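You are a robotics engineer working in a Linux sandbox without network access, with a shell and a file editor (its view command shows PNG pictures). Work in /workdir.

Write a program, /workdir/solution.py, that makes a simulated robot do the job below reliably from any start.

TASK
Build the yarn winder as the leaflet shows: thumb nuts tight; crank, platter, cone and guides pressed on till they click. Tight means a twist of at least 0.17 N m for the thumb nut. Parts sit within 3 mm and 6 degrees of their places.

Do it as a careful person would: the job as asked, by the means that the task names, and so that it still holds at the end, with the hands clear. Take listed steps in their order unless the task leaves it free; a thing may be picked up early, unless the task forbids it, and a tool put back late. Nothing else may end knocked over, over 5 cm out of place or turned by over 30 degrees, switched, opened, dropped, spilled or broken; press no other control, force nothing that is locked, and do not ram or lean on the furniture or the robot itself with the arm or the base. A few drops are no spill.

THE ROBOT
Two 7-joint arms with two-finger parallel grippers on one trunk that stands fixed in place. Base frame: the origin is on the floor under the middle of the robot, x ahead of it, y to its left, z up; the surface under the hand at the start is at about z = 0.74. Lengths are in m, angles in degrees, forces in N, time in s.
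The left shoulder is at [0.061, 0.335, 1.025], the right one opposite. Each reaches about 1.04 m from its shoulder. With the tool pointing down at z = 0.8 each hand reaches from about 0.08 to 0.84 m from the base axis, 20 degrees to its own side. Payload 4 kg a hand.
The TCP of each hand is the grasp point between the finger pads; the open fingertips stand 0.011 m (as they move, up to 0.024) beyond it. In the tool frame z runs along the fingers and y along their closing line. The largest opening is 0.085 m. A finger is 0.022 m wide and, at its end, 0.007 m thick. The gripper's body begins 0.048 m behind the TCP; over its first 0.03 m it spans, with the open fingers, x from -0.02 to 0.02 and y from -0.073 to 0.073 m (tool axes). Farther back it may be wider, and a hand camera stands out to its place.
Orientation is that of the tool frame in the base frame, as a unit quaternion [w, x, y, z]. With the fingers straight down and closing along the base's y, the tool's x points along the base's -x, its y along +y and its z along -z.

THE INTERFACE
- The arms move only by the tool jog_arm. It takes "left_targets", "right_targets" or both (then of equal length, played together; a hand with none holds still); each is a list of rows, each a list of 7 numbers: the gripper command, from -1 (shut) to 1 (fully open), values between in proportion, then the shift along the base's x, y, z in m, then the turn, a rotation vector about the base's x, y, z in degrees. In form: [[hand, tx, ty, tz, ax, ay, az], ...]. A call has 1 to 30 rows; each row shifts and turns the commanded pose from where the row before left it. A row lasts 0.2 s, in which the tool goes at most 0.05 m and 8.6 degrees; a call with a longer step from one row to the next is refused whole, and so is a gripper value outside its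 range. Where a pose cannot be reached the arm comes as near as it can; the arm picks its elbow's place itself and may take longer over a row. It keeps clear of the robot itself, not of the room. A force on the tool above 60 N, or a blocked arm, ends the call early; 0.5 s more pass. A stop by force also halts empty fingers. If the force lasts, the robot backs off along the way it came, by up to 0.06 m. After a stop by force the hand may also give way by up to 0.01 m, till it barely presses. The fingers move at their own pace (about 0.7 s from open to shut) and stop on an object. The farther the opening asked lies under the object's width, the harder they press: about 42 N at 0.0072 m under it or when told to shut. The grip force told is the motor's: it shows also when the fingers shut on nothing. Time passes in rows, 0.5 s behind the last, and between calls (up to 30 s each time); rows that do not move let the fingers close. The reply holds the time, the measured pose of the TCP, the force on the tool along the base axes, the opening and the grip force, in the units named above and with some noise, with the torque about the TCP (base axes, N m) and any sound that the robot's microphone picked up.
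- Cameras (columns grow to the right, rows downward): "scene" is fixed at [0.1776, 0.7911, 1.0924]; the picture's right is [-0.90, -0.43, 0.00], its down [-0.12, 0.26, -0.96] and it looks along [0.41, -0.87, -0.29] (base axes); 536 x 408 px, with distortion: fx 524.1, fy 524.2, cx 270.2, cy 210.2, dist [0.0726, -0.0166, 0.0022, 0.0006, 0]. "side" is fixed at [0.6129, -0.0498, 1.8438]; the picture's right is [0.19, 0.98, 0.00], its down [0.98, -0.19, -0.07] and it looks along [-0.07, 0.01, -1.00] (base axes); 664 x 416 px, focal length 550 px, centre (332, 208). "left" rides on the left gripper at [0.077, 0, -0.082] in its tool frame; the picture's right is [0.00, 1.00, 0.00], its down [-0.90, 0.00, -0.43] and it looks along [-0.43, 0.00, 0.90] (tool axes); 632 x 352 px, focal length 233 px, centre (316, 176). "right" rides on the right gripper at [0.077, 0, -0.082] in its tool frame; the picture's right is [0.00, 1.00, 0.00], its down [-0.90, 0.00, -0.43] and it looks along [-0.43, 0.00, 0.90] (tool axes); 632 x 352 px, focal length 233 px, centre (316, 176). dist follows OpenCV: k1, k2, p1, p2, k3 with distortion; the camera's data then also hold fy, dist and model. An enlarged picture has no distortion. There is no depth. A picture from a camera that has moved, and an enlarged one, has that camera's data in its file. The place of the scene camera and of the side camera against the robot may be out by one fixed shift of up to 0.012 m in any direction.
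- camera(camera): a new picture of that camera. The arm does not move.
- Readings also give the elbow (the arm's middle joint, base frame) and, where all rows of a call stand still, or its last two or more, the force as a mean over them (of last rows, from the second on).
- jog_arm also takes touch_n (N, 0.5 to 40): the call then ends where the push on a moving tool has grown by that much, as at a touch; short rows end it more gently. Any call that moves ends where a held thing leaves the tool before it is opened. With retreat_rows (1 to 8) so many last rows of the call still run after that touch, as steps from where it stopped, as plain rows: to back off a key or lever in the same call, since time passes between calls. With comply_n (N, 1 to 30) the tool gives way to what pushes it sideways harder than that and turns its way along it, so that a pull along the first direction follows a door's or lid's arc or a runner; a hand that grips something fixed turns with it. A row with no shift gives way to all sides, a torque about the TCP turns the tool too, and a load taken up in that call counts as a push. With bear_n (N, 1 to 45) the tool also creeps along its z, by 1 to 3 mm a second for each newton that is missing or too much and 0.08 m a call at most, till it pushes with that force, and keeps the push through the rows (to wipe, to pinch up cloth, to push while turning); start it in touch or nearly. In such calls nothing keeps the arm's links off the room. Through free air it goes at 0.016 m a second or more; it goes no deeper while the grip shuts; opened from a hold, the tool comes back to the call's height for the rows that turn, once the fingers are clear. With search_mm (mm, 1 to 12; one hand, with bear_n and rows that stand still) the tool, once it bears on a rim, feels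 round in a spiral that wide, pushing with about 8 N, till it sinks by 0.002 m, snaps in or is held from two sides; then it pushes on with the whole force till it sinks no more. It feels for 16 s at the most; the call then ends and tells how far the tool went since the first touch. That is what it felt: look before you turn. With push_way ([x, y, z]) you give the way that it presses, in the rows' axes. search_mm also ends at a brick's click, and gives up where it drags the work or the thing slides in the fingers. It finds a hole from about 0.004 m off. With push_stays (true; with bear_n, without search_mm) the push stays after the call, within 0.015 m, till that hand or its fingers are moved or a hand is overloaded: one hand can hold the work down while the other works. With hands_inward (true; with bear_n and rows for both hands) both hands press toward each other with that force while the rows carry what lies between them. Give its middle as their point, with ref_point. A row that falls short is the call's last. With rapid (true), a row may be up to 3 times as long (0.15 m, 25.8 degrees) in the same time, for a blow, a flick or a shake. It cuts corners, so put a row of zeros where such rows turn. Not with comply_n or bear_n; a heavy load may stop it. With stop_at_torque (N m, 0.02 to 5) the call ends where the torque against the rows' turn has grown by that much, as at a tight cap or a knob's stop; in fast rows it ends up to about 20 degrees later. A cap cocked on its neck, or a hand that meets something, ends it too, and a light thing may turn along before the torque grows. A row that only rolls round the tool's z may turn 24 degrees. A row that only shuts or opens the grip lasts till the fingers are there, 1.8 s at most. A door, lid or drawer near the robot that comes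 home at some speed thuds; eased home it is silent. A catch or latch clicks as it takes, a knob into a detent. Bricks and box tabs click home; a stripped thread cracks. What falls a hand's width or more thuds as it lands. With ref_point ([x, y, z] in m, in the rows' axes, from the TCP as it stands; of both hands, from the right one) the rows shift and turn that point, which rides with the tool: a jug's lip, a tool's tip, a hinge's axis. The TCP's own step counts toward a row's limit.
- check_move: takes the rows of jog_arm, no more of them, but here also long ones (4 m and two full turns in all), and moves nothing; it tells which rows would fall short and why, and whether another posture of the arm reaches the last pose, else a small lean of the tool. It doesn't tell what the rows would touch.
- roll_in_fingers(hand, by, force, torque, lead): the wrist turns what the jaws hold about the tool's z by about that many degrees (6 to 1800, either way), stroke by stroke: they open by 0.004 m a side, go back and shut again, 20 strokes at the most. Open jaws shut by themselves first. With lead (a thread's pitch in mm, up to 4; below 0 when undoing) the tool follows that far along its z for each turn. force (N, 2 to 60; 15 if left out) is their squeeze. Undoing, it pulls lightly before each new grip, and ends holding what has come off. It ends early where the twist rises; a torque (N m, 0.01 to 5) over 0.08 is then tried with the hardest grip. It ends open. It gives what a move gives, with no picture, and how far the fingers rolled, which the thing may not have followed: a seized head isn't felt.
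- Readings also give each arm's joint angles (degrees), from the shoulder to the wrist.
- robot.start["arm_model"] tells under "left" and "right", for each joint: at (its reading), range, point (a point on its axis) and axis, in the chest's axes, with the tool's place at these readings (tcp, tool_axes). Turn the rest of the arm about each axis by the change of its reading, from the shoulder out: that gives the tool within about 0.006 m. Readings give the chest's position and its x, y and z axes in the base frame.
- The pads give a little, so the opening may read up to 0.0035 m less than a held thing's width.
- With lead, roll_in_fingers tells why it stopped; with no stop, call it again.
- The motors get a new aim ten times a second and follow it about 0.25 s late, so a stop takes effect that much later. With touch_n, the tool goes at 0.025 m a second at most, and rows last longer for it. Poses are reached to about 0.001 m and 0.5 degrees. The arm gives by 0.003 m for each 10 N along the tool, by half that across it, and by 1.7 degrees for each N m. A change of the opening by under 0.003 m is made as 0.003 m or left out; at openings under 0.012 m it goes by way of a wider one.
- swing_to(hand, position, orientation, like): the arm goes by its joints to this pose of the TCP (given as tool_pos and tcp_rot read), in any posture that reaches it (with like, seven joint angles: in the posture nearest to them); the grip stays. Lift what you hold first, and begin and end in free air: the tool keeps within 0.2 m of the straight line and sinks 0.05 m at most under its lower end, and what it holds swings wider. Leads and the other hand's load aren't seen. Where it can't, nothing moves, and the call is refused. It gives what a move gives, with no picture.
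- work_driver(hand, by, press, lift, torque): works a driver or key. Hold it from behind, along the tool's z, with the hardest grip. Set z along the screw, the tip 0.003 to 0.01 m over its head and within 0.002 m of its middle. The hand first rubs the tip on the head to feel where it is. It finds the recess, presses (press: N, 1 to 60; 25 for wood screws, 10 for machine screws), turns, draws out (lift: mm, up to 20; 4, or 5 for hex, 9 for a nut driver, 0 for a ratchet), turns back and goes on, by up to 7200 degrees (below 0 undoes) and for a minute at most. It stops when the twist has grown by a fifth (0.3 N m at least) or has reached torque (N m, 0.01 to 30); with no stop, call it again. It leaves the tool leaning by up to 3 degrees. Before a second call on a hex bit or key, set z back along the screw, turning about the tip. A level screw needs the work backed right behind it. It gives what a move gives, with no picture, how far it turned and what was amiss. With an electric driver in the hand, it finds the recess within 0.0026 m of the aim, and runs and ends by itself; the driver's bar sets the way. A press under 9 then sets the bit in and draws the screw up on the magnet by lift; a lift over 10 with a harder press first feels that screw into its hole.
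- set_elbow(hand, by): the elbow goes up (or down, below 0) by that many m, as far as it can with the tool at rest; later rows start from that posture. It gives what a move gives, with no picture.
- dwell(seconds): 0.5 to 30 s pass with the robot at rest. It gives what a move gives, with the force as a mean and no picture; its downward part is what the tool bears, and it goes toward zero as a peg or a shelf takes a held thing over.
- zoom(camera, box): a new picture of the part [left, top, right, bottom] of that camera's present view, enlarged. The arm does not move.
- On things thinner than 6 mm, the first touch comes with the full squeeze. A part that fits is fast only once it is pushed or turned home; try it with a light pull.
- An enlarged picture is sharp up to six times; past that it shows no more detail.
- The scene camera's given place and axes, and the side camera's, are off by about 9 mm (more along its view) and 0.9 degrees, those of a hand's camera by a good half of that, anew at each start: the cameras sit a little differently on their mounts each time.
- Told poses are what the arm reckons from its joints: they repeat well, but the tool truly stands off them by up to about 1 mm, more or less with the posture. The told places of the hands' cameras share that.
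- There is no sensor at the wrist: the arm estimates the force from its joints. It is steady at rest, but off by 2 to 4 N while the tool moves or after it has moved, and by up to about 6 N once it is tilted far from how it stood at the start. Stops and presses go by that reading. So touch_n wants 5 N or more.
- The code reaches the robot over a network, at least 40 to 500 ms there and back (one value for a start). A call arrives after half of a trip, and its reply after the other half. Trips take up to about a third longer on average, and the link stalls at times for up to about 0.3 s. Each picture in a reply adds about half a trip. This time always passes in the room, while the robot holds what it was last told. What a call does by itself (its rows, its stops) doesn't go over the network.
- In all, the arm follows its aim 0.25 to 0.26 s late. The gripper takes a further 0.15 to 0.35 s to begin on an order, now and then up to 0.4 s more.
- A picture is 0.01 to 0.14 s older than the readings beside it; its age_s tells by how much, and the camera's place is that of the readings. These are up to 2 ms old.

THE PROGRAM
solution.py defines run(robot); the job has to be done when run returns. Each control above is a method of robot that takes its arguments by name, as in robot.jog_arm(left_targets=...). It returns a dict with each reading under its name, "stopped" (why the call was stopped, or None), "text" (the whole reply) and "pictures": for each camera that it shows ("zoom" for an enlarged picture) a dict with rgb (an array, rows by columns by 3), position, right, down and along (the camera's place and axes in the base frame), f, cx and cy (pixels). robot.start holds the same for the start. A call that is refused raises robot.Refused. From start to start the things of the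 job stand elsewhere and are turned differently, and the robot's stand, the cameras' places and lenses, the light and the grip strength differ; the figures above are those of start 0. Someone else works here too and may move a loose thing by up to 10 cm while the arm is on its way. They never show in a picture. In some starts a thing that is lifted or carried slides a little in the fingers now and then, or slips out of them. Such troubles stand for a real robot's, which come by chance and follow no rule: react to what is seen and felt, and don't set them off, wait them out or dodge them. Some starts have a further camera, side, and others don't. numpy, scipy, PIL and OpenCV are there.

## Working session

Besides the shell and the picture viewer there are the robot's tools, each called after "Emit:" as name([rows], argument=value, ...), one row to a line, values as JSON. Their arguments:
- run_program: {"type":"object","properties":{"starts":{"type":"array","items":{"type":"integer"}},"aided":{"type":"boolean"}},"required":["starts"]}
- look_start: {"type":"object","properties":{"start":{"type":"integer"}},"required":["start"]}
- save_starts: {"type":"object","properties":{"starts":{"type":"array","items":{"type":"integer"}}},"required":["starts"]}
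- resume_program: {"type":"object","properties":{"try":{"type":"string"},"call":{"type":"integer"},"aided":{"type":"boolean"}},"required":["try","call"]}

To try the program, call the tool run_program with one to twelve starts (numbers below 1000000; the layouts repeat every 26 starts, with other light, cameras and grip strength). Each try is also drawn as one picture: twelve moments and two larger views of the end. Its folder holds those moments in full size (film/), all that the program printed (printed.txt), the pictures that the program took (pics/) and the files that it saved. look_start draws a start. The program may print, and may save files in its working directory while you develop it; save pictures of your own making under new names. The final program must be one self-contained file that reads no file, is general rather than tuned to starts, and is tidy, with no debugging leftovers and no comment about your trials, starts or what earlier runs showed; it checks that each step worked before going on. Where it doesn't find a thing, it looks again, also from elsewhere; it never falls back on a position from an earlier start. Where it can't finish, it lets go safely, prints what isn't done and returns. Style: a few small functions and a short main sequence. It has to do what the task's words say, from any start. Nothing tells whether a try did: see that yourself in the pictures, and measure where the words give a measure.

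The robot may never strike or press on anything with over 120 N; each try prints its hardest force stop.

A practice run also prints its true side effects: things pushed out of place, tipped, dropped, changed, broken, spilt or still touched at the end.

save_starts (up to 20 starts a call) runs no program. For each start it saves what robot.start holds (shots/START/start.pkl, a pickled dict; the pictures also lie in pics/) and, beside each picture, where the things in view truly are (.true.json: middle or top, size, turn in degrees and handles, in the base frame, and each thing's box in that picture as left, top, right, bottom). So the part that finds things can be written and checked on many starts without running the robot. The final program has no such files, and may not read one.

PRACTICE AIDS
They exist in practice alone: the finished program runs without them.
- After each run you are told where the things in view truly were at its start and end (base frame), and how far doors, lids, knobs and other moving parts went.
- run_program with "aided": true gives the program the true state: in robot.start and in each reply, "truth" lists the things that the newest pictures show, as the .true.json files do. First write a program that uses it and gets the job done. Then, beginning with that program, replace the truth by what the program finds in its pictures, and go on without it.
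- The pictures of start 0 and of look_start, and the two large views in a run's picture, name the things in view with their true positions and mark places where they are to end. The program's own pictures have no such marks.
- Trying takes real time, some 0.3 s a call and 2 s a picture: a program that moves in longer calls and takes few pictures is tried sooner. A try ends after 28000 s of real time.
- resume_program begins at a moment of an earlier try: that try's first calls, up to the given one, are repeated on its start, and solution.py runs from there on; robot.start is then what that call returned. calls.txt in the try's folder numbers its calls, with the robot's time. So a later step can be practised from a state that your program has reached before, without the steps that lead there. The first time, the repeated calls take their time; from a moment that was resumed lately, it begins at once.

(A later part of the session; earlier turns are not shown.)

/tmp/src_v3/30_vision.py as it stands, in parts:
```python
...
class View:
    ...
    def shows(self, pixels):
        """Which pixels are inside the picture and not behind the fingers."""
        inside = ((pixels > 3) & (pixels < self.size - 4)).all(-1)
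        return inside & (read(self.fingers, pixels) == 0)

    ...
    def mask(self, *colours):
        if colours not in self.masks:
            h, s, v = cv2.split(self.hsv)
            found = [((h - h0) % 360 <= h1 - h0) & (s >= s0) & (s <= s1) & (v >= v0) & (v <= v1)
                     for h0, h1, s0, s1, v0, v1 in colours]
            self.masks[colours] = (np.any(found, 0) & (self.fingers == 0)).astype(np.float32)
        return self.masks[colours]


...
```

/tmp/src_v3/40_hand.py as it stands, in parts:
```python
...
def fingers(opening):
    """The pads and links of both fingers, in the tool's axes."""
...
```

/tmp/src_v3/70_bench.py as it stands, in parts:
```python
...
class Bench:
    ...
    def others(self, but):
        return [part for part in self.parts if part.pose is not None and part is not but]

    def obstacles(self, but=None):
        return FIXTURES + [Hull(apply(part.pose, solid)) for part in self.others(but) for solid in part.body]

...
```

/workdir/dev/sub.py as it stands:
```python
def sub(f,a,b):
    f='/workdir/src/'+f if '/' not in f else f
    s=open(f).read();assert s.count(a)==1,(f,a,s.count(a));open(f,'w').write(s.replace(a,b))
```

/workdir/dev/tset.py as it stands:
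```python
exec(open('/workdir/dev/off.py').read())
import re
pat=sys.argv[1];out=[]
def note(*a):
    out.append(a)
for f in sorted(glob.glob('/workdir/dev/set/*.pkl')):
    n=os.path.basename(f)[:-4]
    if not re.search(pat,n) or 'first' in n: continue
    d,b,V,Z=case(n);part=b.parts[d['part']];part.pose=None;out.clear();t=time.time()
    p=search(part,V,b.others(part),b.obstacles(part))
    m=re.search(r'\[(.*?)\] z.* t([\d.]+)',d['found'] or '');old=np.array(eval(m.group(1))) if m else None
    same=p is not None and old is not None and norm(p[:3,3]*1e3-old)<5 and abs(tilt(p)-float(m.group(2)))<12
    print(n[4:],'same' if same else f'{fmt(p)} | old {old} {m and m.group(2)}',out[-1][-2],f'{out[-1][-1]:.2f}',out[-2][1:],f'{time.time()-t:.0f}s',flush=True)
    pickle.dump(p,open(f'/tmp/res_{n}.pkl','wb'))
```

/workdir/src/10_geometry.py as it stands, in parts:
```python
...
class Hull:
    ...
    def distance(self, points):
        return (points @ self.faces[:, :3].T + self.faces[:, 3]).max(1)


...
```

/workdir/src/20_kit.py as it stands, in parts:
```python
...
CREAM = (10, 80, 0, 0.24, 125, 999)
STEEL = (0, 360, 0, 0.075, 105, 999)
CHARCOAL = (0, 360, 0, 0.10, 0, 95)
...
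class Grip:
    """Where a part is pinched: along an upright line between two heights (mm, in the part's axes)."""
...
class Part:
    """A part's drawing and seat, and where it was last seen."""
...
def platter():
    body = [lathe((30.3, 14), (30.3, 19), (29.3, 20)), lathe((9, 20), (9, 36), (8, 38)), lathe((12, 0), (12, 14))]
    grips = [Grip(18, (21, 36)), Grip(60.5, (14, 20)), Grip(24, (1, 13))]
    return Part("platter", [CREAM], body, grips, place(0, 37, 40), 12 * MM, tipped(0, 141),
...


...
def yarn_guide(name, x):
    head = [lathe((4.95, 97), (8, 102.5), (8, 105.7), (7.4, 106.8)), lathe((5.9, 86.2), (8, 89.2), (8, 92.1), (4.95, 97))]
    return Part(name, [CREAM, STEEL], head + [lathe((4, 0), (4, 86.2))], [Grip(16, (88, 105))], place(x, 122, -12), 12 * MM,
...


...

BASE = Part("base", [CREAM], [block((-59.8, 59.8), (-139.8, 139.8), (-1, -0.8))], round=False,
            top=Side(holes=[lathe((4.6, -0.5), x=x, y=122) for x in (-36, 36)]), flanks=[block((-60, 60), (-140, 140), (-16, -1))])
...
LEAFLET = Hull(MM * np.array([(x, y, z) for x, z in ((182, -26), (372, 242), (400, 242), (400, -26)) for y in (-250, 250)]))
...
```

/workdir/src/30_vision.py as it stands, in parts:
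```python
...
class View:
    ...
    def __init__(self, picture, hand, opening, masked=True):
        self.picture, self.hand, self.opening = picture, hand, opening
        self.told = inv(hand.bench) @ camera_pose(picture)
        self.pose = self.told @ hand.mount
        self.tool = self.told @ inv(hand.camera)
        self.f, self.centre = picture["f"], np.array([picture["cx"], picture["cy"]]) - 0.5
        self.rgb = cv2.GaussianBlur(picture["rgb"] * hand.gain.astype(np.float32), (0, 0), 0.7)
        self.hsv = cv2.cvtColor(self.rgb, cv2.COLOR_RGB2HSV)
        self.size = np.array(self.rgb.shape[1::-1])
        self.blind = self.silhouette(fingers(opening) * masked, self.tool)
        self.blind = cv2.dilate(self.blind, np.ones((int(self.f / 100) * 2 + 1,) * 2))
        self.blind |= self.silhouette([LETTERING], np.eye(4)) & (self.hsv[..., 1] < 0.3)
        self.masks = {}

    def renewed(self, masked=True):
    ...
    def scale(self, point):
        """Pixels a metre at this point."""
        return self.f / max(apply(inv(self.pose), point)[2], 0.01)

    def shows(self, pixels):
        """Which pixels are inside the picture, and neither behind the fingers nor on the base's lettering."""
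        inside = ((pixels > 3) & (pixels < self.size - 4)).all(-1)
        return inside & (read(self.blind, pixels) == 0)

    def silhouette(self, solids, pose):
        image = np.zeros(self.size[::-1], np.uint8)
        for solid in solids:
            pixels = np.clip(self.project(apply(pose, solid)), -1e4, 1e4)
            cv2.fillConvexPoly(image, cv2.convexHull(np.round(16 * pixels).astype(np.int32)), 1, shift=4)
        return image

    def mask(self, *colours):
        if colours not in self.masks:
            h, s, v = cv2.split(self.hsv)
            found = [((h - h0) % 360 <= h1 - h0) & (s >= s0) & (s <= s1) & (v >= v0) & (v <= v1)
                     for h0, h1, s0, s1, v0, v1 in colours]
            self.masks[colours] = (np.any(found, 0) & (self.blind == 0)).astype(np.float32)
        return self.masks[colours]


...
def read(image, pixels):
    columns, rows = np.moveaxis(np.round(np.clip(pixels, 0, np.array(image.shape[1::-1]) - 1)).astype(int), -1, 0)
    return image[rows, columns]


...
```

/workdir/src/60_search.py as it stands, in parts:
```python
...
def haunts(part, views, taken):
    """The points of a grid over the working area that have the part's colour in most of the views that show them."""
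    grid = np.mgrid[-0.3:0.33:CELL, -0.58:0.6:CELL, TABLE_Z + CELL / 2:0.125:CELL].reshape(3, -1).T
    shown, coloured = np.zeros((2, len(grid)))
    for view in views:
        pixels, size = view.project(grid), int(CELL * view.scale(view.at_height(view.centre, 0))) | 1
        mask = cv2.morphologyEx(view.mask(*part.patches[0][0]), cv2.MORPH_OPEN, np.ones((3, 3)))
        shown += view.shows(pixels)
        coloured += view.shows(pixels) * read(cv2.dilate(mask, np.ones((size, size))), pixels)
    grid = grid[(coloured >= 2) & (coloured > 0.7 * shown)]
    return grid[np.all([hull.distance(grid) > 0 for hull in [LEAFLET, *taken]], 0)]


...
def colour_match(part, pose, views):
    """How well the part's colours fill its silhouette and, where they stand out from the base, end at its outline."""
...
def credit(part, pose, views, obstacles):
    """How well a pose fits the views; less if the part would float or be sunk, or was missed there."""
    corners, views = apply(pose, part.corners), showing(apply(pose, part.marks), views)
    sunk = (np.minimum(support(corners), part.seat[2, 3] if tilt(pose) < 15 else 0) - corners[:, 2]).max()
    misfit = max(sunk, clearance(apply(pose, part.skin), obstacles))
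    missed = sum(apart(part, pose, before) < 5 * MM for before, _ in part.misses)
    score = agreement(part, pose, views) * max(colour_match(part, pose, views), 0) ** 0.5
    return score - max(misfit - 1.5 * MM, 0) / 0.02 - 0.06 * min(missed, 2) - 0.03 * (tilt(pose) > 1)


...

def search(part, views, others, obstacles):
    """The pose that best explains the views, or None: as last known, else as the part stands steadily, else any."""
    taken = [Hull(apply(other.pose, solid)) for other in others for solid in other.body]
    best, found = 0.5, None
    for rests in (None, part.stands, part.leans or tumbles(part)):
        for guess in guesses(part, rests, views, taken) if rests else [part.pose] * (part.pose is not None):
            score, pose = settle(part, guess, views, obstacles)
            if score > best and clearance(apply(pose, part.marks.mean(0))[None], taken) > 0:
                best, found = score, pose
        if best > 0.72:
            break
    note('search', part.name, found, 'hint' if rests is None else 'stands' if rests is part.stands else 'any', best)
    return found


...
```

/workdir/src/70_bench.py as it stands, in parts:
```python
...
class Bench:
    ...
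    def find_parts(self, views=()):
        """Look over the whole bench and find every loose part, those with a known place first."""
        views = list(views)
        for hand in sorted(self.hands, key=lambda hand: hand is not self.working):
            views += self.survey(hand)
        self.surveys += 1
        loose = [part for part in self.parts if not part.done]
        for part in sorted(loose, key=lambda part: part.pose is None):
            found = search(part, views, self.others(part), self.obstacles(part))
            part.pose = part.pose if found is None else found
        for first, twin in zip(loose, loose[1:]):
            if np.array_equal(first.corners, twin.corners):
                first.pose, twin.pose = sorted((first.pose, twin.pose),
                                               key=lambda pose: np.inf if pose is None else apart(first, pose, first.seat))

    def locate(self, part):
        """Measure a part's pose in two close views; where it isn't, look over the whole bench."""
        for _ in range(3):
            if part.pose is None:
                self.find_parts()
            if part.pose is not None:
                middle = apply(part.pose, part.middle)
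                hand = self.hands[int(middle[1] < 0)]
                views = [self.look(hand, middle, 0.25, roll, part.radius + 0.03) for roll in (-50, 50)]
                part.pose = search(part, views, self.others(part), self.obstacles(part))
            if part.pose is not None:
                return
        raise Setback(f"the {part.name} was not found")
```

View /tmp/a.png

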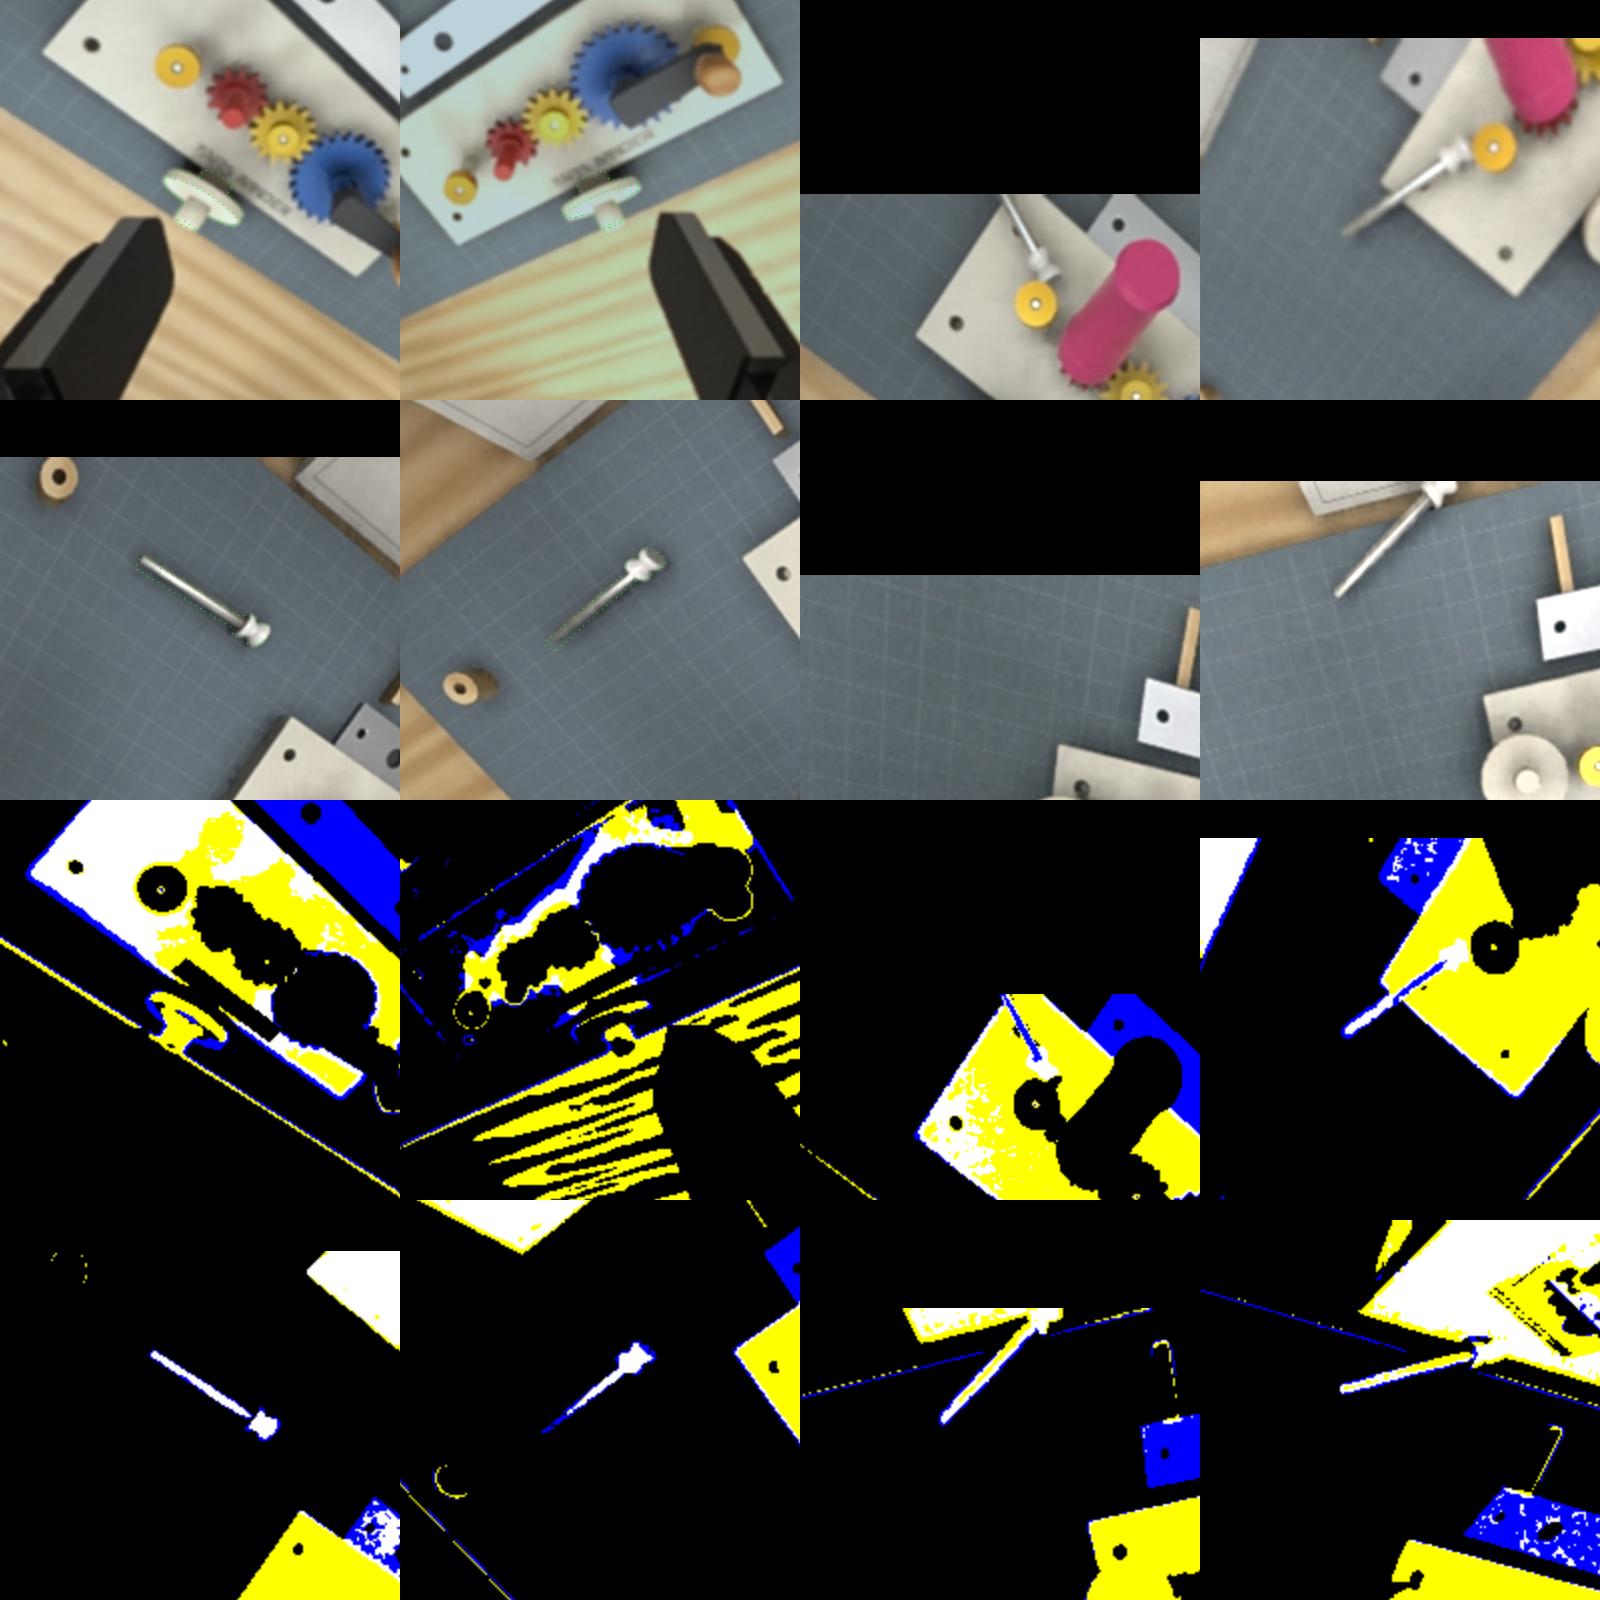

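```bash
cd /workdir; python3 - <<'EOF'
exec(open('/workdir/dev/sub.py').read())
sub('30_vision.py','''        self.rgb = cv2.GaussianBlur(picture["rgb"] * hand.gain.astype(np.float32), (0, 0), 0.7)
        self.hsv = cv2.cvtColor(self.rgb, cv2.COLOR_RGB2HSV)
        self.size = np.array(self.rgb.shape[1::-1])
        self.blind = self.silhouette(fingers(opening) * masked, self.tool)
        self.blind = cv2.dilate(self.blind, np.ones((int(self.f / 100) * 2 + 1,) * 2))
        self.blind |= self.silhouette([LETTERING], np.eye(4)) & (self.hsv[..., 1] < 0.3)
        self.masks = {}
''','''        self.size = np.array(picture["rgb"].shape[1::-1])
        self.rgb = self.cleaned(picture["rgb"])
        self.hsv = cv2.cvtColor(self.rgb, cv2.COLOR_RGB2HSV)
        self.fingers = self.silhouette(fingers(opening) * masked, self.tool)
        self.fingers = cv2.dilate(self.fingers, np.ones((int(self.f / 100) * 2 + 1,) * 2))
        self.masks = {}

    def cleaned(self, raw):
        """The picture in balanced colours, with highlights mended and the base's lettering painted over."""
        rgb = raw * self.hand.gain.astype(np.float32)
        rgb = cv2.GaussianBlur(np.where(raw > 248, rgb.max(2, keepdims=True), rgb), (0, 0), 0.7)
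        letters = self.silhouette([LETTERING], np.eye(4)) & (rgb.min(2) > 0.7 * rgb.max(2))
        brush = np.ones((min(int(0.007 * self.scale(LETTERING.mean(0))), 30) * 2 + 1,) * 2)
        return np.where(letters[..., None], cv2.morphologyEx(rgb, cv2.MORPH_CLOSE, brush), rgb)
''')
sub('30_vision.py','''"""Which pixels are inside the picture, and neither behind the fingers nor on the base's lettering."""''','''"""Which pixels are inside the picture and not behind the fingers."""''')
sub('30_vision.py',"read(self.blind, pixels)","read(self.fingers, pixels)")
sub('30_vision.py',"(self.blind == 0)","(self.fingers == 0)")
sub('20_kit.py',"STEEL = (","WHITE = (0, 360, 0, 0.075, 190, 999)\nSTEEL = (")
sub('20_kit.py','Part("platter", [CREAM]','Part("platter", [CREAM, WHITE]')
sub('20_kit.py','Part("base", [CREAM]','Part("base", [CREAM, WHITE]')
sub('20_kit.py',"[Grip(16, (88, 105))], place","[Grip(16, (88, 105)), Grip(8, (45, 80))], place")
sub('60_search.py',"    return grid[np.all([hull.distance(grid) > 0 for hull in [LEAFLET, *taken]], 0)]","    return grid[np.all([LEAFLET.distance(grid) > -0.02] + [hull.distance(grid) > 0 for hull in taken], 0)]")
sub('60_search.py',"max(colour_match(part, pose, views), 0) ** 0.5","np.clip(colour_match(part, pose, views) / 0.75, 0, 1) ** 0.5")
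sub('60_search.py',"0.06 * min(missed, 2)","0.08 * missed")
sub('60_search.py',"def search(part, views, others, obstacles):","def search(part, views, others, obstacles, least):")
sub('60_search.py',"best, found = 0.5, None","best, found = least, None")
sub('60_search.py',"if best > 0.72:","if best > 0.75:")
sub('70_bench.py',"found = search(part, views, self.others(part), self.obstacles(part))","found = search(part, views, self.others(part), self.obstacles(part), 0.45)")
sub('70_bench.py','''                part.pose = search(part, views, self.others(part), self.obstacles(part))
''','''                found = search(part, views, self.others(part), self.obstacles(part), 0.55)
                part.misses += [(part.pose, part.pose)] * 2 * (found is None)
                part.pose = found
''')
sub('dev/tset.py',"b.obstacles(part))","b.obstacles(part),0.45)")
EOF
export OMP_NUM_THREADS=1; (timeout 570 python3 dev/tset.py 'platter|crank' > /tmp/o1 2>&1 &  timeout 570 python3 dev/tset.py 'guide' > /tmp/o2 2>&1; wait); cat /tmp/o1 /tmp/o2
```

```text
start16_crank1 same any 0.73 (411, 12) 69s
start16_platter1 [-1.4, 44.0, 48.7] z[-11.1, 30.7] t33.1 h116.7 | old None None any 0.81 (28749, 26) 42s
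start17_crank1 [-53.8, -38.8, 19.0] z[5.4, -84.6] t89.6 h-174.3 | old None None any 0.57 (841, 11) 88s
start17_platter1 [-61.3, 5.0, -1.9] z[-48.5, 0.5] t48.5 h1.5 | old None None stands 0.84 (40761, 33) 9s
start18_crank1 same any 0.76 (1010, 10) 65s
start18_crank2 [-25.5, -272.2, 11.7] z[-5.8, -23.3] t155.9 h-101.9 | old [ -24.8 -270.     4.9] 148.8 any 0.57 (2214, 13) 61s
start18_platter1 [-0.6, 37.4, 47.2] z[1.4, -25.4] t25.4 h106.9 | old None None any 0.70 (18315, 14) 34s
start19_crank1 [-14.2, -94.3, 55.0] z[-29.3, -60.6] t93.1 h134.3 | old None None any 0.71 (212, 6) 37s
start19_platter1 [-0.7, 125.4, -0.6] z[-0.0, 0.0] t0.0 h20.8 | old None None stands 0.95 (34363, 21) 9s
start20_crank1 same stands 0.79 (2950, 13) 6s
start20_platter1 [-17.9, -282.8, 18.8] z[-38.6, -6.6] t140.6 h47.3 | old [ -39.  -285.4   -7.6] 41.6 stands 0.82 (22399, 17) 8s
start21_crank1 same any 0.84 (1063, 8) 68s
start21_platter1 [17.5, 153.5, 22.5] z[0.7, 1.4] t178.4 h-172.3 | old None None stands 0.85 (31284, 25) 10s
start16_far-yarn-guide1 [54.3, 162.8, -7.8] z[-23.1, -46.8] t55.9 h-113.4 | old [ 101.9 -374.5  -17.9] 0.0 any 0.60 (34283, 25) 102s
start17_far-yarn-guide1 [71.7, 206.5, -14.8] z[-16.4, -68.0] t75.8 h-72.5 | old None None stands 0.77 (46325, 33) 15s
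start18_far-yarn-guide1 [85.3, 301.3, -2.1] z[5.4, -84.1] t92.3 h103.6 | old [  93.1 -375.9  -18. ] 0.0 any 0.60 (30628, 21) 93s
start19_far-yarn-guide1 [146.8, 224.4, -13.9] z[28.7, -61.3] t88.0 h2.5 | old [  93.5 -375.9  -18. ] 0.0 any 0.56 (23476, 19) 69s
start20_far-yarn-guide1 same stands 0.86 (38127, 24) 12s
start21_far-yarn-guide1 [127.1, 166.0, -10.9] z[-34.5, -55.4] t87.6 h-46.4 | old [  95.  -375.8  -17.3] 0.0 stands 0.80 (33084, 26) 11s
```

```bash
cd /workdir; ls; ls src dev runs; wc -l src/*.py; cat dev/e4.py; cat dev/mk.py; cat dev/harness.py
```

```text
__pycache__
dev
pics
runs
shots
solution.py
src
start0
dev:
base.py
build.sh
cal0.pkl
cal0.py
chain.py
col.py
collect.py
dims.py
e1.py
e2.py
e3.py
e4.py
e5.py
e6.py
fit0.py
geo.py
geo2.py
geo3.py
grip0.py
harness.py
kin.py
last.py
mk.py
mkset.py
mont.py
off.py
pics.py
set
show.py
sub.py
tplan.py
tr.py
tsearch.py
tset.py

runs:
003_start0
004_start0
005_start0
006_start0
006_start1
006_start12
006_start15
006_start2
006_start3
007_start0
007_start12
007_start15
007_start2
008_start1
008_start10
008_start11
008_start13
008_start14
008_start3
008_start4
008_start5
008_start6
008_start7
008_start8
008_start9
009_start1
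009_start3
010_start1
010_start3
010_start5
011_start1
011_start12
011_start3
012_start3
013_start3
014_start3
015_start0
015_start1
015_start10
015_start2
015_start4
015_start5
016_start1
017_start1
018_start0
018_start1
018_start2
018_start4
019_start16
019_start17
019_start18
019_start19
019_start20
019_start21

src:
10_geometry.py
20_kit.py
30_vision.py
40_hand.py
50_calib.py
60_search.py
65_plan.py
70_bench.py
80_work.py
  114 src/10_geometry.py
  173 src/20_kit.py
  166 src/30_vision.py
  158 src/40_hand.py
   79 src/50_calib.py
  165 src/60_search.py
  114 src/65_plan.py
  108 src/70_bench.py
  301 src/80_work.py
 1378 total
def body(b):
    if not EMBED:
        b.find_base();V=[]
        for h in b.hands: V+=b.calibrate(h)
        b.find_parts(V)
        checkpoint(b,'surveyed')
    for part in b.parts:
        if part.done: continue
        for attempt in range(8):
            try:
                if attempt: recover(b);checkpoint(b,f'setback {part.name} {attempt}')
                install(b,part);break
            except Setback as s:
                print(str(s)[:70]);note('SETBACK',s)
        else: print('NOT DONE',part.name);return
        checkpoint(b,'placed '+part.name)
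    b.park();print('ALL DONE')
def run(robot): harness(robot,body)
"""mk.py experiment.py [run_dir checkpoint]: build solution.py with the harness"""
import sys,glob,pickle,base64,py_compile
s=''.join(open(f).read() for f in sorted(glob.glob('/workdir/src/*.py')))+open('/workdir/dev/harness.py').read()
if len(sys.argv)>2:
    S=pickle.load(open(f'/workdir/runs/{sys.argv[2]}/states.pkl','rb'))[sys.argv[3]]
    s+=f'EMBED={base64.b64encode(pickle.dumps(S))!r}\n';print('resume at call',S['n'])
s+=open(sys.argv[1]).read()
open('/workdir/solution.py','w').write(s);py_compile.compile('/workdir/solution.py',doraise=True)


# ================= development harness (not part of the final program)
import pickle, time, base64, traceback
KNOWN = ("time", "left_", "right_", "chest", "left joints", "right joints")
class Logged:
    def __init__(s, robot, n=0):
        s.robot, s.start, s.Refused, s.n, s.b = robot, robot.start, robot.Refused, n, None
        s.f = open('log.txt', 'w'); s.pics = {}; s.truth = None
    def log(s, *a):
        print(*a, file=s.f, flush=True)
    def __getattr__(s, name):
        def call(**k):
            s.n += 1
            hn = k.get('hand') or k.get('camera') or ('left' if 'left_targets' in k else 'right' if 'right_targets' in k else None)
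            hn = hn or (s.b.working.name if s.b and s.b.working else 'left')
            desc = {a: (np.round(v, 2).tolist() if isinstance(v, (list, float)) else v) for a, v in k.items() if 'targets' not in a and a not in ('hand', 'camera', 'position', 'orientation', 'like')}
            rows = k.get(hn + '_targets')
            if rows: t = np.sum(rows, 0); desc['rows'] = f'{len(rows)} g{rows[-1][0]:.2f} {np.round(t[1:4]*1e3,1).tolist()} {np.round(t[4:],1).tolist()}'
            try: r = getattr(s.robot, name)(**k)
            except s.Refused as e:
                s.n -= 1
                s.log('   #', name, hn, desc, 'REFUSED', e, np.round(k.get('like', 0), 1).tolist(), [h['joint angles'] for h in s.b.hands]); raise
            s.truth = r.get('truth', s.truth)
            if name in ('camera', 'zoom'):
                s.pics[s.n] = list(r['pictures'].values())[0]; s.log(s.n, name, hn[0]); return r
            h = [h for h in s.b.hands if h.name == hn][0]
            p = inv(h.bench) @ frame(r[hn + '_tool_pos'], Rotation.from_quat(np.roll(r[hn + '_tcp_rot'], -1)).as_rotvec(degrees=True))
            extra = [l for l in r['text'].split('\n') if not l.startswith(KNOWN) and l.strip()]
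            keys = {a: v for a, v in r.items() if not a.startswith(KNOWN + ('stopped',)) and a not in ('text', 'pictures', 'stopped', 'truth')}
            s.log(s.n, f"{r['time']:.0f}s", name, hn[0], ' '.join(f'{a}={v}' for a, v in desc.items()), '->', np.round(p[:3, 3] * 1e3, 1).tolist(), f't{tilt(p@DOWN):.1f} h{heading(p[:,1]):.1f}',
                  'F', np.round(r[hn + '_ft_force'], 1).tolist(), 'T', np.round(r[hn + '_torque'], 2).tolist(), f"o{r[hn+'_opening']*1e3:.1f} g{r[hn+'_gripper_force']:.0f}", ' | '.join(extra).replace('the force on the tool changed by as much as was asked; the commanded pose now lies on the row\'s line, as far along as the tool got', 'TOUCH'), (list(keys) or '') if VERBOSE else '')
            return r
        return call
VERBOSE = True
def fmt(p):
    return 'None' if p is None else f"{np.round(p[:3,3]*1e3,1).tolist()} z{np.round(np.degrees(np.arcsin(np.clip(p[:2,2],-1,1))),1).tolist()} t{tilt(p):.1f} h{heading(p[:,0]):.1f}"
def state(b):
    H = [dict({k: v for k, v in h.__dict__.items() if k not in ('robot', 'wide', 'load', 'hold', 'reading')}, reading={k: v for k, v in h.reading.items() if k not in ('pictures', 'text', 'truth', 'arm_model')},
              wide=dict(h.wide, rgb=h.wide['rgb'].shape), load=h.load and b.parts.index(h.load), hold=h.hold and dict(h.hold.__dict__)) for h in b.hands]
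    return dict(H=H, V=b.surveys, P=[(p.pose, p.done, p.fast) for p in b.parts], W=b.hands.index(b.working), n=getattr(b.hands[0].robot, 'n', 0))
def restore(robot, S):
    b = Bench.__new__(Bench); b.parts = kit(); b.hands = []; b.surveys = S.get('V', 1)
    for p, (pose, done, fast) in zip(b.parts, S['P']):
        p.pose, p.done, p.fast = pose, done, fast is True
    for d in S['H']:
        h = Hand.__new__(Hand); h.clicked = False; h.__dict__.update(d); h.robot = robot
        h.wide = dict(d['wide'], rgb=np.zeros(d['wide']['rgb'], np.uint8)); h.load = None if d['load'] is None else b.parts[d['load']]; h.hold = d['hold'] and Hold(**d['hold'])
        b.hands.append(h)
    b.working = b.hands[S['W'] or 0]
    return b
STATES = {}
def checkpoint(b, name):
    R = b.hands[0].robot
    STATES[name] = pickle.loads(pickle.dumps(state(b))); R.log('== checkpoint', name, R.n)
    pickle.dump(STATES, open('states.pkl', 'wb'))
EMBED = None
LOG = None
def note(*a):
    if LOG: LOG.log('   #', *[fmt(x) if isinstance(x, np.ndarray) and x.shape == (4, 4) else np.round(x, 2) if isinstance(x, (float, np.ndarray, np.floating)) else x for x in a])
def harness(robot, body):
    global LOG
    S = EMBED and pickle.loads(base64.b64decode(EMBED))
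    LOG = R = Logged(robot, S['n'] if S else 0)
    R.b = b = restore(R, S) if S else Bench(R)
    try: body(b)
    except Exception as e:
        R.log(traceback.format_exc()); print('FAILED', repr(e))
    finally:
        checkpoint(b, 'end')
        pickle.dump(R.pics, open('pics.pkl', 'wb'))
```

```bash
cd /workdir; cat src/10_geometry.py src/20_kit.py
```

```text
"""Builds the yarn winder in the order of its leaflet.

The hand cameras are calibrated on the winder's base. Each part is then found by its colour, located by
fitting its outline, picked up, measured again in the fingers and set on its seat. A part that lies badly
is first stood up on a free spot. Poses are 4 x 4 matrices in m; the kit's drawings are in mm.
"""
from dataclasses import dataclass, field, replace
from functools import cache
from itertools import product

import cv2
import numpy as np
from numpy.linalg import inv, norm
from scipy.optimize import least_squares
from scipy.spatial import ConvexHull
from scipy.spatial.transform import Rotation

MM = 0.001
UP = np.array([0.0, 0.0, 1.0])


class Setback(Exception):
    """A step did not work out; it can be tried again."""


# ---------------------------------------------------------------- geometry

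def frame(shift=(0, 0, 0), turn=(0, 0, 0)):
    """The pose with this origin and this rotation vector (degrees)."""
    pose = np.eye(4)
    pose[:3, :3] = cv2.Rodrigues(np.radians(turn))[0]
    pose[:3, 3] = shift
    return pose


def spin(degrees):
    return frame(turn=(0, 0, degrees))


def pitch(degrees):
    return frame(turn=(0, degrees, 0))


def nudged(pose, shift=(0, 0, 0), turn=(0, 0, 0)):
    """The pose shifted, and turned about its own origin, in the axes that it is given in."""
    return frame(pose[:3, 3] + shift, turn) @ frame(-pose[:3, 3]) @ pose


def turn_between(start, end):
    return Rotation.from_matrix(end[:3, :3] @ start[:3, :3].T).as_rotvec(degrees=True)


def tilt(pose):
    return np.degrees(np.arccos(np.clip(pose[2, 2], -1, 1)))


def heading(vector):
    return np.degrees(np.arctan2(vector[1], vector[0]))


def wrapped(angle, period=360):
    return (angle + period / 2) % period - period / 2


def apply(pose, points):
    return np.asarray(points) @ pose[:3, :3].T + pose[:3, 3]


def lathe(*profile, x=0, y=0):
    """The corners of a convex body of revolution, from (radius, height) pairs in mm."""
    angles = np.linspace(0, 2 * np.pi, 36, endpoint=False)
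    return MM * np.array([(x + r * np.cos(a), y + r * np.sin(a), z) for r, z in profile for a in angles])


def block(xs, ys, zs):
    return MM * np.array(list(product(xs, ys, zs)), float)


def slab(half_outline, zs):
    """The corners of a prism that is symmetric in y, from the (x, y) points of one half in mm."""
    return MM * np.array([(x, side * y, z) for x, y in half_outline for side in (-1, 1) for z in zs], float)


class Hull:
    """A convex obstacle."""

    def __init__(self, corners):
        self.low, self.high = corners.min(0), corners.max(0)
        self.faces = np.unique(ConvexHull(corners).equations.round(5), axis=0)

    def distance(self, points):
        return (points @ self.faces[:, :3].T + self.faces[:, 3]).max(1)


def clearance(points, hulls, enough=0.04):
    """About the least distance from the points to the hulls, up to enough; below 0 inside one."""
    least, low, high = enough, points.min(0), points.max(0)
    for hull in hulls:
        if max((hull.low - high).max(), (low - hull.high).max()) < least:
            near = points[np.maximum(hull.low - points, points - hull.high).max(1) < least]
            least = hull.distance(near).min(initial=least)
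    return least


def skin(solid, spacing):
    """Points spread over the surface of a convex solid."""
    points = []
    for corners in solid[ConvexHull(solid).simplices]:
        n = int(np.ptp(corners, axis=0).max() / spacing * 1.5) + 1
        points += [np.array([i, j, n - i - j]) @ corners / n for i in range(n + 1) for j in range(n + 1 - i)]
    points = np.array(points)
    kept = np.unique(np.round(points / spacing), axis=0, return_index=True)[1]
    return np.vstack([points[kept], solid[::1 + len(solid) // 20]])

# ---------------------------------------------------------------- the kit

# Colours as ranges of hue (degrees), saturation and value, after white balance on the board.
BOARD_RGB = np.array([100.0, 110.0, 116.0])
RED = (-14, 14, 0.40, 1, 15, 999)
BLUE = (207, 232, 0.42, 1, 15, 999)
YELLOW = (41, 62, 0.52, 1, 30, 999)
BRASS = (37, 56, 0.52, 1, 25, 999)
GLINT = (46, 70, 0.25, 1, 190, 999)
PINK = (-42, -14, 0.35, 1, 25, 999)
CREAM = (10, 80, 0, 0.24, 125, 999)
WHITE = (0, 360, 0, 0.075, 190, 999)
STEEL = (0, 360, 0, 0.075, 105, 999)
CHARCOAL = (0, 360, 0, 0.10, 0, 95)
BLACK = (0, 360, 0, 0.30, 0, 48)
BEECH = (20, 33, 0.46, 1, 50, 999)


@dataclass
class Grip:
    """Where a part is pinched: along an upright line between two heights (mm, in the part's axes)."""
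    width: float
    heights: tuple
    at: tuple = (0, 0)
    spins: tuple = (90,)  # directions in which the hand may stand; a round part needs only one


@dataclass
class Side:
    """The edges that show inside a part's outline, from above or from below."""
    faces: list = ()  # flat faces, each in convex pieces
    holes: list = ()


@dataclass(eq=False)
class Part:
    """A part's drawing and seat, and where it was last seen."""
    name: str
    colours: list
    body: list  # convex solids
    grips: list = ()
    seat: np.ndarray = None  # its final pose, from the middle of the base's top
    lead_in: float = 0  # how far above its seat it meets its pin or hole
    stands: list = ()  # the ways in which it lies steadily, the likeliest first
    leans: list = ()  # the other ways in which it can come to lie, unless any will do
    detail: list = None  # a finer drawing than the body, where there is one
    top: Side = field(default_factory=Side)
    bottom: Side = field(default_factory=Side)
    flanks: list = field(default_factory=list)  # solids against which the outline is not to be trusted
    paint: list = None  # pairs of colours and solids, unless it is of one colour all over; it is spotted by the first
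    twin: np.ndarray = None  # a turn after which it looks much the same
    teeth: int = 0
    round: bool = True
    fastening: str = None  # "thread" or "snap"
    play: float = 2.5 * MM  # how far above its seat it may stop before it is fastened
    pose: np.ndarray = None
    misses: list = field(default_factory=list)  # its pose and the tool's, each time that the fingers failed to take it
    fast: bool = False
    done: bool = False

    def __post_init__(self):
        self.detail = self.detail or self.body
        self.corners = np.vstack(self.body)
        self.middle = (self.corners.min(0) + self.corners.max(0)) / 2
        self.radius = norm(self.corners - self.middle, axis=1).max()
        self.skin = np.vstack([skin(solid, 8 * MM) for solid in self.body])
        self.patches = [(colours, np.vstack([skin(solid, 5 * MM) for solid in solids]))
                        for colours, solids in self.paint or [(self.colours, self.body)]]
        self.marks = self.patches[0][1]


def tipped(*angles):
    return [pitch(angle) for angle in angles]


def rolled(*angles):
    return [frame(turn=(side * angle, 0, 0)) for angle in angles for side in (-1, 1)]


def place(x, y, z, angle=0):
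    return frame(MM * np.array([x, y, z]), angle * UP)


def gear(name, colour, teeth, y, stands, shaft=True):
    """A gear of module 3 with a hub and, on two of them, a shaft."""
    r = 1.5 * teeth
    tooth = slab([(r - 3.5, 2.5), (r, 1.87), (r + 2.68, 0.67)], (0, 10))
    boss = [lathe((10.5, 0), (10.5, 19.5), (10.1, 19.9))] + [lathe((6.95, 0), (6.95, 48.9), (5.9, 50))] * shaft
    wheel = [lathe((r - 3.28, 0), (r - 3.28, 10))] + [apply(spin(360 * k / teeth), tooth) for k in range(teeth)]
    upper, lower = ([solid[np.isclose(solid[:, 2], z * MM)] for solid in wheel] for z in (10, 0))
    grips = [Grip(14, (21, 49)) if shaft else Grip(21, (11, 19.5)), Grip(2 * r + 5, (0, 10))]
    return Part(name, [colour], [lathe((r + 2.3, 0), (r + 2.3, 10))] + boss, grips, place(0, y, 2), 18 * MM, stands,
                detail=wheel + boss, twin=place(0, 0, 10) @ pitch(180), teeth=teeth,
                top=Side([upper]) if shaft else Side([upper, [lathe((10.3, 19.9))]], [lathe((3.25, 19.9))]),
                bottom=Side([lower], [lathe((3.25, 0))]))


def gear_plate():
    holes = [lathe((r, 6), y=y) for y, r in ((-96, 3.8), (-42, 7.8), (55, 7.8), (96, 3.8))]
    grips = [Grip(40, (0, 6), (0, y), (90, 270)) for y in (0, -20, 20)]
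    body = [block((-20, 20), (-110, 110), (0, 6))]
    return Part("gear plate", [STEEL], body, grips, place(0, -18, 22), 30 * MM,
                tipped(0), rolled(10, 20) + tipped(-25, 25, -50, 50), twin=spin(180),
                detail=[block((-20, 20), (-110, 110), (5.8, 6))], top=Side(holes=holes), flanks=body, round=False)


def thumb_nut(name, y):
    return Part(name, [BRASS, GLINT], [lathe((12.2, 4), (12.2, 14)), lathe((7, 0), (7, 4))], [Grip(24.5, (4, 14))],
                place(0, y, 28), 14 * MM, tipped(0, 90), twin=place(0, 0, 18) @ pitch(180),
                top=Side([[lathe((12, 14))]], [lathe((3.3, 14))]),
                bottom=Side([[lathe((12, 4))], [lathe((7, 0))]], [lathe((3.3, 0))]), fastening="thread", play=8.5 * MM)


def crank():
    hub = lathe((11.9, 0), (11.9, 12.2))
    arm = slab([(-11.9, 7.4), (-6, 12.3), (49, 8.4), (52.8, 7.4), (55.1, 3.3)], (12.2, 18.7))
    knob = lathe((4.3, 18.7), (9.7, 35.4), (9.15, 47.7), (7.1, 49.8), x=45.4)
    grips = [Grip(67, (12, 18.5), (21.6, 0), (90, 270)), Grip(24, (2, 18), spins=(0, 180)),
             Grip(19.2, (33, 48), (45.4, 0), range(0, 360, 30)), Grip(24, (1, 10), spins=(90, 270))]
    return Part("crank", [CHARCOAL, BLACK, BEECH], [hub, arm, knob], grips, place(0, -60, 40, -90), 12 * MM,
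                rolled(90), paint=[([CHARCOAL, BLACK], [hub, arm]), ([BEECH], [knob])],
                round=False, fastening="snap", play=5 * MM)


def platter():
    body = [lathe((30.3, 14), (30.3, 19), (29.3, 20)), lathe((9, 20), (9, 36), (8, 38)), lathe((12, 0), (12, 14))]
    grips = [Grip(18, (21, 36)), Grip(60.5, (14, 20)), Grip(24, (1, 13))]
    return Part("platter", [CREAM, WHITE], body, grips, place(0, 37, 40), 12 * MM, tipped(0, 141),
                twin=place(0, 0, 34) @ pitch(180), top=Side([[lathe((29.6, 19.8))], [lathe((8, 38))]]),
                bottom=Side([[lathe((29.2, 14))], [lathe((11.3, 0))]], [lathe((7.3, 0))]), fastening="snap", play=5 * MM)


def winding_cone():
    body = [lathe((19.1, 0), (19.1, 18.5)), lathe((18.5, 18.5), (13.3, 81.2)),
            lathe((13.3, 81.2), (15.6, 86), (14.8, 87.8), (13.6, 90.1))]
    return Part("winding cone", [PINK], body, [Grip(32, (52, 87)), Grip(36, (20, 50))], place(0, 37, 60), 18 * MM,
                tipped(92, 0), fastening="snap", play=5 * MM)


def yarn_guide(name, x):
    head = [lathe((4.95, 97), (8, 102.5), (8, 105.7), (7.4, 106.8)), lathe((5.9, 86.2), (8, 89.2), (8, 92.1), (4.95, 97))]
    return Part(name, [CREAM, STEEL], head + [lathe((4, 0), (4, 86.2))], [Grip(16, (88, 105)), Grip(8, (45, 80))], place(x, 122, -12), 12 * MM,
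                tipped(87.5, 0), paint=[([CREAM, STEEL], head)], fastening="snap", play=7 * MM)


def kit():
    """The parts in the order of the leaflet."""
    return [gear("idler gear", YELLOW, 14, -2.5, tipped(0, 90), shaft=False),
            gear("small gear", RED, 12, 37, tipped(0, 108)),
            gear("large gear", BLUE, 24, -60, tipped(0, 129)),
            gear_plate(), thumb_nut("left thumb nut", 78), thumb_nut("right thumb nut", -114),
            crank(), platter(), winding_cone(), yarn_guide("far yarn guide", 36), yarn_guide("near yarn guide", -36)]


BASE = Part("base", [CREAM, WHITE], [block((-59.8, 59.8), (-139.8, 139.8), (-1, -0.8))], round=False,
            top=Side(holes=[lathe((4.6, -0.5), x=x, y=122) for x in (-36, 36)]), flanks=[block((-60, 60), (-140, 140), (-16, -1))])

# What stands round the base, from the middle of its top.
TABLE_Z, BOARD_Z = -26 * MM, -16 * MM
LETTERING = block((-54, -41), (-55, 35), (0,))
BOARD = block((-115, 185), (-430, 430), (-60, -16))
LEAFLET = Hull(MM * np.array([(x, y, z) for x, z in ((182, -26), (372, 242), (400, 242), (400, -26)) for y in (-250, 250)]))
FIXTURES = [LEAFLET] + [Hull(solid) for solid in (
    BOARD,
    block((-330, 400), (-900, 600), (-90, -26)),  # table
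    block((-60, 60), (-140, 140), (-20, 0)),  # base
    block((-115, 55), (-605, -505), (-30, -4)),  # tray
    block((-37, -13), (-362, -354), (-20, -4)),  # the crank's rest
    *[block((110, 160), (y - 7, y + 7), (-20, -4)) for y in (-81, 65)],  # the plate's rests
    *[lathe((12, -20), (12, 0), x=95, y=y) for y in (-375, 375)],  # the guides' holders
    *[lathe((4, -5), (4, 20), y=y) for y in (-60, -2.5, 37)],  # pins
    *[lathe((r, -5), (r, z), y=y) for y in (-114, 78) for r, z in ((7, 22), (3, 42))],  # studs
)]
```

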